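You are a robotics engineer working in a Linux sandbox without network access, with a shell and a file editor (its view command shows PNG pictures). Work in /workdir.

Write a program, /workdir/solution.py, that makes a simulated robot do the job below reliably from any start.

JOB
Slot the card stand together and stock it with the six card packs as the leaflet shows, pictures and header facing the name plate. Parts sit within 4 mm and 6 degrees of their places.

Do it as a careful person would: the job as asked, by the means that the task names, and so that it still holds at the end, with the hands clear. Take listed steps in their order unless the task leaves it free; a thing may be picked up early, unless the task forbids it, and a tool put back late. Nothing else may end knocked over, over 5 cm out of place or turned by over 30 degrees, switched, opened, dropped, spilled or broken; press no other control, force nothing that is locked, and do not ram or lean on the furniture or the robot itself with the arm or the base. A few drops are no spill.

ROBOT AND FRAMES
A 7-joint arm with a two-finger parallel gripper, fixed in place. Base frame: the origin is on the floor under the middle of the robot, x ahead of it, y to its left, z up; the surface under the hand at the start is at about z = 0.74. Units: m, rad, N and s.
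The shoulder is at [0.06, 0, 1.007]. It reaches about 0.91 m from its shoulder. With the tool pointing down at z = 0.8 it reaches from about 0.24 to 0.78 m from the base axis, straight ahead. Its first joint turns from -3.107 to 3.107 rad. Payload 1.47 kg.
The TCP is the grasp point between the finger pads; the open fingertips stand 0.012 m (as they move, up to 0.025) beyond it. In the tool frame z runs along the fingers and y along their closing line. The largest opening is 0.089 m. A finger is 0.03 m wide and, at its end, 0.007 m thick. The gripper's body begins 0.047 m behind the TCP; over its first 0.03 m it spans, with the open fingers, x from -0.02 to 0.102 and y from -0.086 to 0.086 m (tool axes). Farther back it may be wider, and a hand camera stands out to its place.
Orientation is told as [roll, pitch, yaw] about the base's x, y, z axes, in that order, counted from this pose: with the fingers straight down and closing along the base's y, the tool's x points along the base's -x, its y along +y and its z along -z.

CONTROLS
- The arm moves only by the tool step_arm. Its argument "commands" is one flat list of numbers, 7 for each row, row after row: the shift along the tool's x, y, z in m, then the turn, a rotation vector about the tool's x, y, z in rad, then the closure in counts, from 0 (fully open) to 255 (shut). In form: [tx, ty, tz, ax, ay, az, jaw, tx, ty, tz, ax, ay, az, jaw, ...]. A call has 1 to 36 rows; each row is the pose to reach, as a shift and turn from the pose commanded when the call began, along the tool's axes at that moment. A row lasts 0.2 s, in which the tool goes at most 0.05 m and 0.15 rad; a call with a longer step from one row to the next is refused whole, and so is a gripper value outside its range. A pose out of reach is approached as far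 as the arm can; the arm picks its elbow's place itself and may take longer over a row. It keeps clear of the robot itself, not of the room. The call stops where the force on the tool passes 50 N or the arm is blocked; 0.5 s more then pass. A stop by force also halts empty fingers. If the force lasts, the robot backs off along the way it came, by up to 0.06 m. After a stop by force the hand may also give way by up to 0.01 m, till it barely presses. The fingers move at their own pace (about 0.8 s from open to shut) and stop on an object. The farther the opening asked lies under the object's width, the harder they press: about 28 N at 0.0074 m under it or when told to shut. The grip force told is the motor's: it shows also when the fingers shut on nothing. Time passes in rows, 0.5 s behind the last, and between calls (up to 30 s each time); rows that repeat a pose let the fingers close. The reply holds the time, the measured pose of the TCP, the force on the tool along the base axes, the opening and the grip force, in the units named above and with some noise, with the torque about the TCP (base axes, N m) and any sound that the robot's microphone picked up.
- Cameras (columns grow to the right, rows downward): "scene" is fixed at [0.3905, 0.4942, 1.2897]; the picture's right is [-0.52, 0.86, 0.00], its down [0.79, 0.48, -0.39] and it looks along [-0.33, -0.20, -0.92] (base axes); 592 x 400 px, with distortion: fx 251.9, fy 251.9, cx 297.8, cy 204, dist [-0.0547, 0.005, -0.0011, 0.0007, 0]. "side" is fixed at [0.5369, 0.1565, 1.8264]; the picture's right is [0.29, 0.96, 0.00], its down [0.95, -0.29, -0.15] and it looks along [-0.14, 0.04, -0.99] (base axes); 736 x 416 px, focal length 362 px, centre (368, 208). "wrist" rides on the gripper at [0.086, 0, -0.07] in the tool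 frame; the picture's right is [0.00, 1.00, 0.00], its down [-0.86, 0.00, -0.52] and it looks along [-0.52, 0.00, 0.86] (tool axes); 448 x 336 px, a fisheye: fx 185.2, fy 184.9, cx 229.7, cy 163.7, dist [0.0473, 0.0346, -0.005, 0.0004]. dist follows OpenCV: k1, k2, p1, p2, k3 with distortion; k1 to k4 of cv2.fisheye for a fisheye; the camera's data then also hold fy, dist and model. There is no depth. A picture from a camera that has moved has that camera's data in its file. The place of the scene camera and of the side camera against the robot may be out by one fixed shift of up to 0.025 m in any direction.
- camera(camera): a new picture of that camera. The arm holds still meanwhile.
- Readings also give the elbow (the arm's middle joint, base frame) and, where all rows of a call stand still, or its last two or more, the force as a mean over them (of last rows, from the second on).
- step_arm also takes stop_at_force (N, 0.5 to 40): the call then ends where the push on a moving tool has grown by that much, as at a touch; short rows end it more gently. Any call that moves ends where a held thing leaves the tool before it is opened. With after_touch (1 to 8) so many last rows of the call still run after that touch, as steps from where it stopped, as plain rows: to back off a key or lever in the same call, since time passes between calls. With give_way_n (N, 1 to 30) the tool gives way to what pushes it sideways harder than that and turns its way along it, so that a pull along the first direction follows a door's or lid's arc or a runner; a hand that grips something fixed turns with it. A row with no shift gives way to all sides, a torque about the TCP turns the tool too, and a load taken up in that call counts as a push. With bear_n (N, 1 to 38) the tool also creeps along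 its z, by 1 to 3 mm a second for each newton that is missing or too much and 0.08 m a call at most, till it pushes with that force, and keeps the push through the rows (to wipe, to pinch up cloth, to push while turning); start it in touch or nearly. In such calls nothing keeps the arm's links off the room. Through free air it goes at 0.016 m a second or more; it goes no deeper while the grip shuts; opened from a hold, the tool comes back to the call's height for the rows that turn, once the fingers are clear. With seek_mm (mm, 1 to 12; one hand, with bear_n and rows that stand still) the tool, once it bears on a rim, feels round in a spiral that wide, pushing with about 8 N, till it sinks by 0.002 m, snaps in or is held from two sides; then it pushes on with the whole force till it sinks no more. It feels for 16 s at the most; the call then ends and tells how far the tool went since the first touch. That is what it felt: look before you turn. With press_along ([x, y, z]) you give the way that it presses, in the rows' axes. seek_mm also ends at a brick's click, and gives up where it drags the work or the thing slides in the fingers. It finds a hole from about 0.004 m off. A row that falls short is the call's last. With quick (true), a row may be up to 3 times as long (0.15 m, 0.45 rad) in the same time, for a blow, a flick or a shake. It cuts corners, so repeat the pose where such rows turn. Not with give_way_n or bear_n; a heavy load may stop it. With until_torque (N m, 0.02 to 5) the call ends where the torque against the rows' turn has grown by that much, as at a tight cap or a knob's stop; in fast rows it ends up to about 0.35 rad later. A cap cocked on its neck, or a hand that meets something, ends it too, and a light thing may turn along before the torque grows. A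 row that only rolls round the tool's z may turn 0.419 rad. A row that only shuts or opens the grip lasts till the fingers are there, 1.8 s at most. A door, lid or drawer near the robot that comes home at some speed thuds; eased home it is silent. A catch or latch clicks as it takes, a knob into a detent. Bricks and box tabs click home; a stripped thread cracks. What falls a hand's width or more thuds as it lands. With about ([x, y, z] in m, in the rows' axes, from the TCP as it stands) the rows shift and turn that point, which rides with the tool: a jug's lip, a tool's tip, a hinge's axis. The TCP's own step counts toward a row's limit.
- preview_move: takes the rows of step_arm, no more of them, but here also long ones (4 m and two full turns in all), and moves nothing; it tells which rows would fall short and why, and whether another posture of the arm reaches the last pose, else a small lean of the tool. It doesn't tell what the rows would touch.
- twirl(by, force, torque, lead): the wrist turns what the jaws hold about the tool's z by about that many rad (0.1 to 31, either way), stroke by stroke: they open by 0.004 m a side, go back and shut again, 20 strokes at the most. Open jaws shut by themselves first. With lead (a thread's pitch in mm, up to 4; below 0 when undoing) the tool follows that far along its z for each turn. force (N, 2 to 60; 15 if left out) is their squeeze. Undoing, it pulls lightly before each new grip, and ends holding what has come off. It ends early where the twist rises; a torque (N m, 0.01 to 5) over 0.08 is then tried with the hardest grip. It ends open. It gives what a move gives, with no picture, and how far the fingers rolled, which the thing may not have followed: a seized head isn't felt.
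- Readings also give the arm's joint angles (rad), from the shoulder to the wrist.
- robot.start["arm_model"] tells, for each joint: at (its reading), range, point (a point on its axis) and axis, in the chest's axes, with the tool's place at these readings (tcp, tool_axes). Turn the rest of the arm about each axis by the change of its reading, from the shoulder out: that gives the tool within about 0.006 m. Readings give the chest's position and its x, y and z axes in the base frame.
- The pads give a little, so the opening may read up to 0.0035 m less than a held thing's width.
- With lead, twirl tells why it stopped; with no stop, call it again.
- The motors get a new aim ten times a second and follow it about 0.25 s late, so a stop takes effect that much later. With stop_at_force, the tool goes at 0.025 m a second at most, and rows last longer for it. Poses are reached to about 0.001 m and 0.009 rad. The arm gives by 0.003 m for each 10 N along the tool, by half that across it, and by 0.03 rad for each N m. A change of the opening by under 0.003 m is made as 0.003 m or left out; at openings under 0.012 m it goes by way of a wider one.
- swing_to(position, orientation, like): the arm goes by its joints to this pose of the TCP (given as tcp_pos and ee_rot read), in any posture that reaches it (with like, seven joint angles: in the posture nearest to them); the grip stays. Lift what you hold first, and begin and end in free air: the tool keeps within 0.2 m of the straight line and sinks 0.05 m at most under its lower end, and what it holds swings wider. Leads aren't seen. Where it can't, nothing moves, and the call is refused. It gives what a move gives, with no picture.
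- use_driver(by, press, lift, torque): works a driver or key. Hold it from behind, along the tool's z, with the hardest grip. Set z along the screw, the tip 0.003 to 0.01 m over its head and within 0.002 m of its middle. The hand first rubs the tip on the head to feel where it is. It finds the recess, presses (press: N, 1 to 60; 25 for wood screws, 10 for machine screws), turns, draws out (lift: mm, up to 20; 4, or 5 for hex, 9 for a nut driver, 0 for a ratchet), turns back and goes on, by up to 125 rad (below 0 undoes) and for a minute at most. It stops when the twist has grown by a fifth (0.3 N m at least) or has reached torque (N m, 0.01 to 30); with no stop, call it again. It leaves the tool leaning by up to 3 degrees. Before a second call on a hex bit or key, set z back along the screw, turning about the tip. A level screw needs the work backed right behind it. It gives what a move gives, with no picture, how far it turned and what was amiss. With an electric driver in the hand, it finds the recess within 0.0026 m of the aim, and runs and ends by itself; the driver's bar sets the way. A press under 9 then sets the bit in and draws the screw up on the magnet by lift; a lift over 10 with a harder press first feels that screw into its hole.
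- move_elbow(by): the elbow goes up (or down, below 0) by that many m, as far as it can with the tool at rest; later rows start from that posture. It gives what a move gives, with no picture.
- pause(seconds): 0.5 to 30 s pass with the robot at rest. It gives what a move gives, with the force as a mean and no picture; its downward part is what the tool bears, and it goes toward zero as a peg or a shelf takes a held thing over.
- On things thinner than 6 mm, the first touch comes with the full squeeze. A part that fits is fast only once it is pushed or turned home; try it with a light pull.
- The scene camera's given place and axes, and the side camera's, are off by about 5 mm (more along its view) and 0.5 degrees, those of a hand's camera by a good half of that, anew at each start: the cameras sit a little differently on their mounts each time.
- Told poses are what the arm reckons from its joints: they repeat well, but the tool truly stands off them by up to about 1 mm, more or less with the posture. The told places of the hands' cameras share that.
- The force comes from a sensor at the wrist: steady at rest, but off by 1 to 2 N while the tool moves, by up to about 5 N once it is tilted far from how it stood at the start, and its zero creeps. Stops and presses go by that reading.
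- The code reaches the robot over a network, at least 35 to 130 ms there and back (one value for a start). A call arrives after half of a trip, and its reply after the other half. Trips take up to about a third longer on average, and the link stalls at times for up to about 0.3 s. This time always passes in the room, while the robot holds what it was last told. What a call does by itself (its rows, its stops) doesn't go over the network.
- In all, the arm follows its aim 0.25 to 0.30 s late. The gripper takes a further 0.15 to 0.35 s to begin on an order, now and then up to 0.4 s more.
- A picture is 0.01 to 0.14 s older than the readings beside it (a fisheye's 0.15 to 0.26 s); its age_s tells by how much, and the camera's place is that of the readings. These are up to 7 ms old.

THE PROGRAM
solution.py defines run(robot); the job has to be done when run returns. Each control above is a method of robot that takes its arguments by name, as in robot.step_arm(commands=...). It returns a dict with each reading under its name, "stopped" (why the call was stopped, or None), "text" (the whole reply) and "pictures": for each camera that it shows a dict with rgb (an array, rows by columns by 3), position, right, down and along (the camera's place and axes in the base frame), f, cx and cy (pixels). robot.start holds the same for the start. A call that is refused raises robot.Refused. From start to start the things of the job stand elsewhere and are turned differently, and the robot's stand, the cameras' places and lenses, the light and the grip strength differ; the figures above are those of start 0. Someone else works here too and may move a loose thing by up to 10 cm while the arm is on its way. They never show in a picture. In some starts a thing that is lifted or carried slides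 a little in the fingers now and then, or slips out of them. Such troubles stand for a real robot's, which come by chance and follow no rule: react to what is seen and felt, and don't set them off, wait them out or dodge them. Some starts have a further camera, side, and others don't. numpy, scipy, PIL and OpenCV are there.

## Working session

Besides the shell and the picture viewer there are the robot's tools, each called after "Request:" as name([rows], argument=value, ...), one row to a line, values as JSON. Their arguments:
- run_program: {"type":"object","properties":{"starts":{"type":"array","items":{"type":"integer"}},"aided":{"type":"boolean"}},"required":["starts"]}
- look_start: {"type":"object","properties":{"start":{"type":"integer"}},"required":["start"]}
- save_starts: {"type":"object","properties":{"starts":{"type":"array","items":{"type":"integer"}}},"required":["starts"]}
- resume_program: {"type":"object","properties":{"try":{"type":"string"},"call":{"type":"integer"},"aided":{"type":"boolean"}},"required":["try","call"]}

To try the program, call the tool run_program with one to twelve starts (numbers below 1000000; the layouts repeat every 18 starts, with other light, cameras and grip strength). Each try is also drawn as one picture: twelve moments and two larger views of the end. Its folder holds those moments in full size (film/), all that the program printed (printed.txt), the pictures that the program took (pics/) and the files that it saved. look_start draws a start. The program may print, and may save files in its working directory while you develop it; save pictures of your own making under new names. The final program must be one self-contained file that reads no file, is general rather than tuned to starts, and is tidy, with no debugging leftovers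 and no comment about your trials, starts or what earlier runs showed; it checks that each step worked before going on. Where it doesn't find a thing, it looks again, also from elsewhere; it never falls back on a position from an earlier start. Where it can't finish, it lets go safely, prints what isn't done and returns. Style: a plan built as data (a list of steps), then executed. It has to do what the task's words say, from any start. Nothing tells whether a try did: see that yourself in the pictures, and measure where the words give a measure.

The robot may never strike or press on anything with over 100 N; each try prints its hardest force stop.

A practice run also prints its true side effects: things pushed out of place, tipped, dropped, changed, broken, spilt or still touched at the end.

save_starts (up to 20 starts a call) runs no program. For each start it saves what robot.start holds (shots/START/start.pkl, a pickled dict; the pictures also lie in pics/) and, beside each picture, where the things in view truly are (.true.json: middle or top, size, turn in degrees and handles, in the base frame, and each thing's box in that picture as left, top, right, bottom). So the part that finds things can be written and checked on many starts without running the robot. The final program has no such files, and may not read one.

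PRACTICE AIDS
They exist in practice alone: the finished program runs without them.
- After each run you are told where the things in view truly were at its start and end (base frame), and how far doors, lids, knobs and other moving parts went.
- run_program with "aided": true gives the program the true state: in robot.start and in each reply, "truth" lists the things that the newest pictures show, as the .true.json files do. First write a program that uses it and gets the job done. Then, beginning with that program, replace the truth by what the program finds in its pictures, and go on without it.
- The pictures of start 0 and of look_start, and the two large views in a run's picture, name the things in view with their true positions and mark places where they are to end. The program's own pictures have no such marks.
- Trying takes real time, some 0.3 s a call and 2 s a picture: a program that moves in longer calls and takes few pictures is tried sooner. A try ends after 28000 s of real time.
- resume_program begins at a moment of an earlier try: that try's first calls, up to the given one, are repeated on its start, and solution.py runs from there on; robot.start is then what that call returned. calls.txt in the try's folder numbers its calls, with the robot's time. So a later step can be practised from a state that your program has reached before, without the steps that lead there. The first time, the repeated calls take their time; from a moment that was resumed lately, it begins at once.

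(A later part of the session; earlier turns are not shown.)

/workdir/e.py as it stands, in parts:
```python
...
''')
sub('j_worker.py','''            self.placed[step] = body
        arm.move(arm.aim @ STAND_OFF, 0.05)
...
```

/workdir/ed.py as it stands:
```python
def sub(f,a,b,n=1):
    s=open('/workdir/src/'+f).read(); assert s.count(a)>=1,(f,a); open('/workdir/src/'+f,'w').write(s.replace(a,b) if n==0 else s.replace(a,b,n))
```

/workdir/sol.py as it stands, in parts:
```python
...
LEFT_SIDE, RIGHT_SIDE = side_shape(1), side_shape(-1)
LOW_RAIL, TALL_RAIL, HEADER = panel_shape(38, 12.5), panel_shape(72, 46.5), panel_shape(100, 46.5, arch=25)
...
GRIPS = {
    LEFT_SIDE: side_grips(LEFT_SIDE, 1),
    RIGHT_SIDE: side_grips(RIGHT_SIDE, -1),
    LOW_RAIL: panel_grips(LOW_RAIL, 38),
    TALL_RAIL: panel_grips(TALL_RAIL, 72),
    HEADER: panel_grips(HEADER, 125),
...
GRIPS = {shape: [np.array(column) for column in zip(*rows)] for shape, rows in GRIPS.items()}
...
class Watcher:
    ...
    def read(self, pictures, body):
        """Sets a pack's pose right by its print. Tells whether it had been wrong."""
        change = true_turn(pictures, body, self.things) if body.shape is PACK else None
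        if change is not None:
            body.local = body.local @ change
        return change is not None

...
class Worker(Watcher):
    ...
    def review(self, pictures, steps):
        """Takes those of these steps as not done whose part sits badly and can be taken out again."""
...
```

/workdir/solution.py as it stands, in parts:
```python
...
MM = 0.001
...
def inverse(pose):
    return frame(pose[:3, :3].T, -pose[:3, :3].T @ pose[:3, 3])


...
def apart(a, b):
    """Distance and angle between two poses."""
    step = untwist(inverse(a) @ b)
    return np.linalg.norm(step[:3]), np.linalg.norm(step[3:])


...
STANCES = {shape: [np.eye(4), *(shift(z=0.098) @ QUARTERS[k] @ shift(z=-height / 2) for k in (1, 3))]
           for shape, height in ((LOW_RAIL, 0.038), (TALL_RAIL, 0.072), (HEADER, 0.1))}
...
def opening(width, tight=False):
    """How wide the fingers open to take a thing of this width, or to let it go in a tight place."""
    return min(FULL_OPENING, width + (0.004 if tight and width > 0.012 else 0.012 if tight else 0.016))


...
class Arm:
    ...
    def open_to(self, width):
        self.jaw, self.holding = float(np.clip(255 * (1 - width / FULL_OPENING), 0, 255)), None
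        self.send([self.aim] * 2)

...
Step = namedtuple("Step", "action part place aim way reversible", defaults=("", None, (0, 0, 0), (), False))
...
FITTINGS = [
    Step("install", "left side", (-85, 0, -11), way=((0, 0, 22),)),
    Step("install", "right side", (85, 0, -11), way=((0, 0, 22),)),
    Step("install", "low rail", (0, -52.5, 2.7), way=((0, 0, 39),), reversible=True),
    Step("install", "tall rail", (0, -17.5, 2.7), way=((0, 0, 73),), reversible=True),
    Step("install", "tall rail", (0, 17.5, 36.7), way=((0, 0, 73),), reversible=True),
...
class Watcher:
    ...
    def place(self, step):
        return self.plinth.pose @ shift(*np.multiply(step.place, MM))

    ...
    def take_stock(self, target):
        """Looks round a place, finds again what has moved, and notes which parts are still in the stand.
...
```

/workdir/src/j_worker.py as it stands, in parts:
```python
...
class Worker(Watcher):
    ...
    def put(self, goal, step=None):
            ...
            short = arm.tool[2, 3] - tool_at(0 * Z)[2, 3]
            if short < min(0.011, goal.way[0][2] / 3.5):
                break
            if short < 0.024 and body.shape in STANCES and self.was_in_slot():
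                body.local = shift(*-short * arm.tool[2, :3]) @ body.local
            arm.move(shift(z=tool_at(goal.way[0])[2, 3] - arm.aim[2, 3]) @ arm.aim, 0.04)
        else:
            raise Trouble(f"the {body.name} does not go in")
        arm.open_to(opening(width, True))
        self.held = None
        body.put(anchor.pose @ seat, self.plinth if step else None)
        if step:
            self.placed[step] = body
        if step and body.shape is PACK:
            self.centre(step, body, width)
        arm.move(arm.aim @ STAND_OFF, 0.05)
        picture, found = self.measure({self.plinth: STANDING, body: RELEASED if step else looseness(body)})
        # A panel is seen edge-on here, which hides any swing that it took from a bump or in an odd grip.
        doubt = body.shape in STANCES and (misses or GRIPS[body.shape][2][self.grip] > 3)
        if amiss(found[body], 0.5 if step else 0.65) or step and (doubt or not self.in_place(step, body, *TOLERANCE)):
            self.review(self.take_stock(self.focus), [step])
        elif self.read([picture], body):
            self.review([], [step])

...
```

View /workdir/v/s.png

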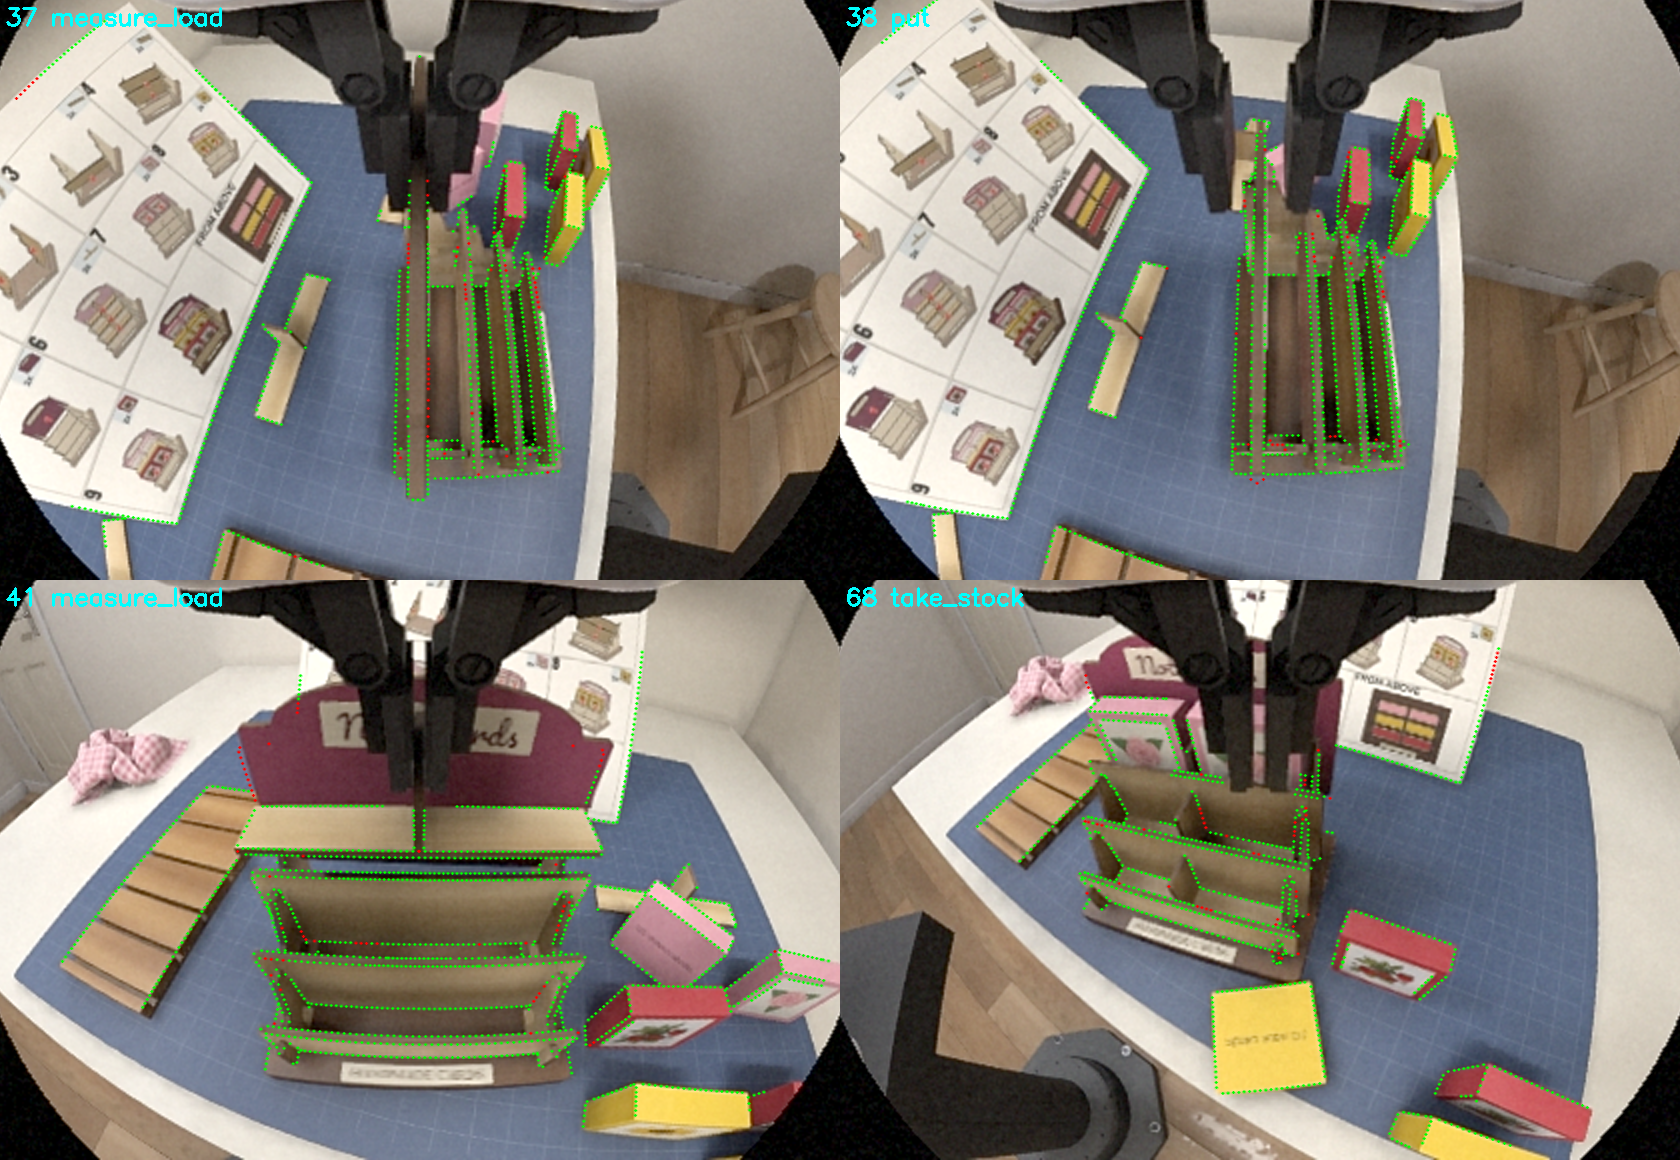

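```bash
cd /workdir; cat > t123.py <<'E'
import glob,re,numpy as np,collections
R=collections.defaultdict(list)
for f in sorted(glob.glob('runs/06[46]_*/detail.txt')+glob.glob('runs/07[034]_*/detail.txt')):
    L=open(f).read().split('\n'); fin=None
    for i,l in enumerate(L):
        m=re.match(r'(\*\* )?move (.*) (final|aside) w(\d+) lean (\d+)>(\d+)',l)
        if m: fin=m.group(3)=='final'; sw=[]
        if l.startswith('** swung'): sw.append(l[9:])
        m=re.match(r'\d+ t\d+ put (left side|right side|low rail|tall rail|header)',l)
        if m and fin and L[i-1].startswith('  feel'):
            v=L[i-1].split(); z=-float(v[4])-6; R[m.group(1)].append(z)
            if z>2.5 or sw or v[1]=='False': print(f[5:17],m.group(1),v[1],round(z,1),sw,'review' if any('review' in x for x in L[i+1:i+8]) else '')
for k,v in R.items(): print(k,len(v),np.percentile(v,[0,5,25,50,75,90,95,100]).round(1))
E
python3 t123.py; grep -c "review.*side" runs/07[034]_*/detail.txt | awk -F: '{s+=$2} END {print s}'; python3 - <<'E'
from dev import *
for s in (LEFT_SIDE,LOW_RAIL,TALL_RAIL,HEADER): print(np.sort(GRIPS[s][2])[:12].round(2))
E
```

```text
064_start200 low rail False -5.3 [] 
064_start203 tall rail True 3.7 [] 
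064_start203 tall rail True 3.8 [] 
064_start204 low rail True 4.1 [] 
064_start206 low rail False -3.8 [] 
064_start206 header True 2.7 [] 
064_start208 low rail True 2.8 [] 
064_start208 header True 2.9 [] 
064_start209 tall rail True 2.8 [] 
064_start210 low rail True 2.9 [] 
064_start211 low rail True 4.7 [] 
064_start211 header True 10.3 [] review
066_start213 tall rail True 2.9 [] 
066_start213 header True 6.9 [] 
066_start215 header True 3.5 [] 
066_start216 right side True 5.6 [] review
066_start216 tall rail True 3.0 [] review
066_start217 low rail True 2.6 [] 
066_start217 header True 2.6 [] review
066_start219 low rail True 3.2 [] 
066_start219 tall rail True 3.5 [] 
066_start221 low rail True 3.0 ['low rail -1.0 0.3 -12.4 0.3 -3.8 0.3'] 
066_start221 header True 4.1 [] 
066_start222 right side True 6.1 [] review
066_start222 low rail True -1.7 ['low rail 0.4 0.1 -2.7 -0.2 0.1 -0.3'] 
066_start222 tall rail True 3.1 [] 
066_start223 tall rail False -4.8 ['tall rail -1.3 0.1 -17.6 -0.2 2.0 -0.0'] 
066_start223 tall rail False -3.7 [] 
070_start224 left side True 4.7 [] review
070_start224 header True 3.9 [] 
070_start225 left side True 3.7 [] 
070_start225 right side True 4.9 [] review
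070_start225 tall rail True 7.5 [] 
070_start225 tall rail True 2.7 [] 
070_start228 header True 2.6 [] 
070_start230 left side True 2.8 [] 
070_start230 right side True 4.4 [] review
070_start230 tall rail False -4.6 [] review
070_start232 tall rail True 4.3 [] 
070_start232 tall rail True 3.3 [] 
070_start232 header False -3.9 [] 
070_start233 low rail True 3.4 [] 
070_start233 tall rail True 3.2 [] 
070_start234 low rail False -6.2 ['low rail 1.0 0.3 -8.9 -0.3 2.4 -0.2'] 
070_start234 tall rail False -3.4 [] 
070_start234 tall rail True 3.0 [] 
070_start235 tall rail True 2.6 [] 
073_start236 tall rail False -3.6 [] 
073_start237 tall rail True 3.2 [] 
073_start240 right side True 3.8 [] review
073_start240 low rail True 2.7 [] 
073_start240 tall rail True 2.9 [] 
073_start244 low rail True 2.6 [] 
073_start244 tall rail True 3.4 [] 
073_start247 right side True 3.0 [] 
073_start247 tall rail True 5.3 [] 
074_start248 tall rail True 2.6 [] 
074_start248 header True 5.5 ['header 1.1 0.0 -6.0 0.2 -1.1 -0.6'] 
074_start249 low rail True 3.1 [] 
074_start251 right side True 6.0 [] review
074_start251 header True 4.0 [] 
074_start252 tall rail True 2.6 [] review
074_start253 low rail True 4.7 [] 
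074_start254 tall rail False -4.1 [] 
074_start255 tall rail True 2.6 [] 
074_start256 low rail True 4.8 [] 
074_start256 tall rail True 3.0 [] 
074_start257 header True 2.9 [] 
074_start258 tall rail True 3.6 [] 
074_start259 tall rail True 3.0 [] 
left side 62 [-1.8 -0.9  0.1  0.6  0.9  1.3  2.1  4.7]
right side 61 [-2.6 -1.1  0.1  0.5  1.1  3.   4.9  6.1]
low rail 60 [-6.2 -3.8 -2.1  0.4  2.   3.1  4.1  4.8]
tall rail 119 [-4.8 -3.8 -1.   0.9  2.2  3.   3.5  7.5]
header 59 [-3.9 -2.8  0.   0.8  2.2  3.6  4.2 10.3]
22
[1.08 1.08 1.09 1.09 1.12 1.12 3.42 3.42 3.43 3.43 3.44 3.44]
[1.05 1.05 1.05 1.05 1.05 1.05 1.05 1.05 1.05 1.05 1.05 1.05]
[1.05 1.05 1.05 1.05 1.05 1.05 1.05 1.05 1.05 1.05 1.05 1.05]
[1.07 1.07 1.07 1.07 1.08 1.08 1.08 1.08 1.08 1.08 1.08 1.08]
```

```bash
cd /workdir && python3 - <<'E'
from ed import sub
sub('j_worker.py','''        arm.open_to(opening(width, True))
        self.held = None
''','''        slid = apart(inverse(body.local), GRIPS[body.shape][0][self.grip])[0]
        arm.open_to(opening(width, True))
        self.held = None
''')
sub('j_worker.py','''        # A panel is seen edge-on here, which hides any swing that it took from a bump or in an odd grip.
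        doubt = body.shape in STANCES and (misses or GRIPS[body.shape][2][self.grip] > 3)
''','''        # A panel is seen edge-on here, which hides whether it has jammed askew after a bump, a slide or an odd grip.
        doubt = body.shape in STANCES and (misses or max(short, slid) > 3.5 * MM or GRIPS[body.shape][2][self.grip] > 3)
''')
E
awk 'length>120' src/[a-y]_*.py; python3 mkresume.py 074_start248 38; cat > src/z_x.py <<'E'

Res2 = Worker
class Worker(Res2):
    def gather(self):
        step = FITTINGS[5]; self.focus = self.place(step)[:3, 3]
        self.review(self.take_stock(self.focus), [step])
PLAN = [Step("survey"), Step("gather"), *FITTINGS[:7]]
E
./build.sh z_dev.py z_resume.py z_x.py
```

```text
['138 322.8 s camera\n']
```

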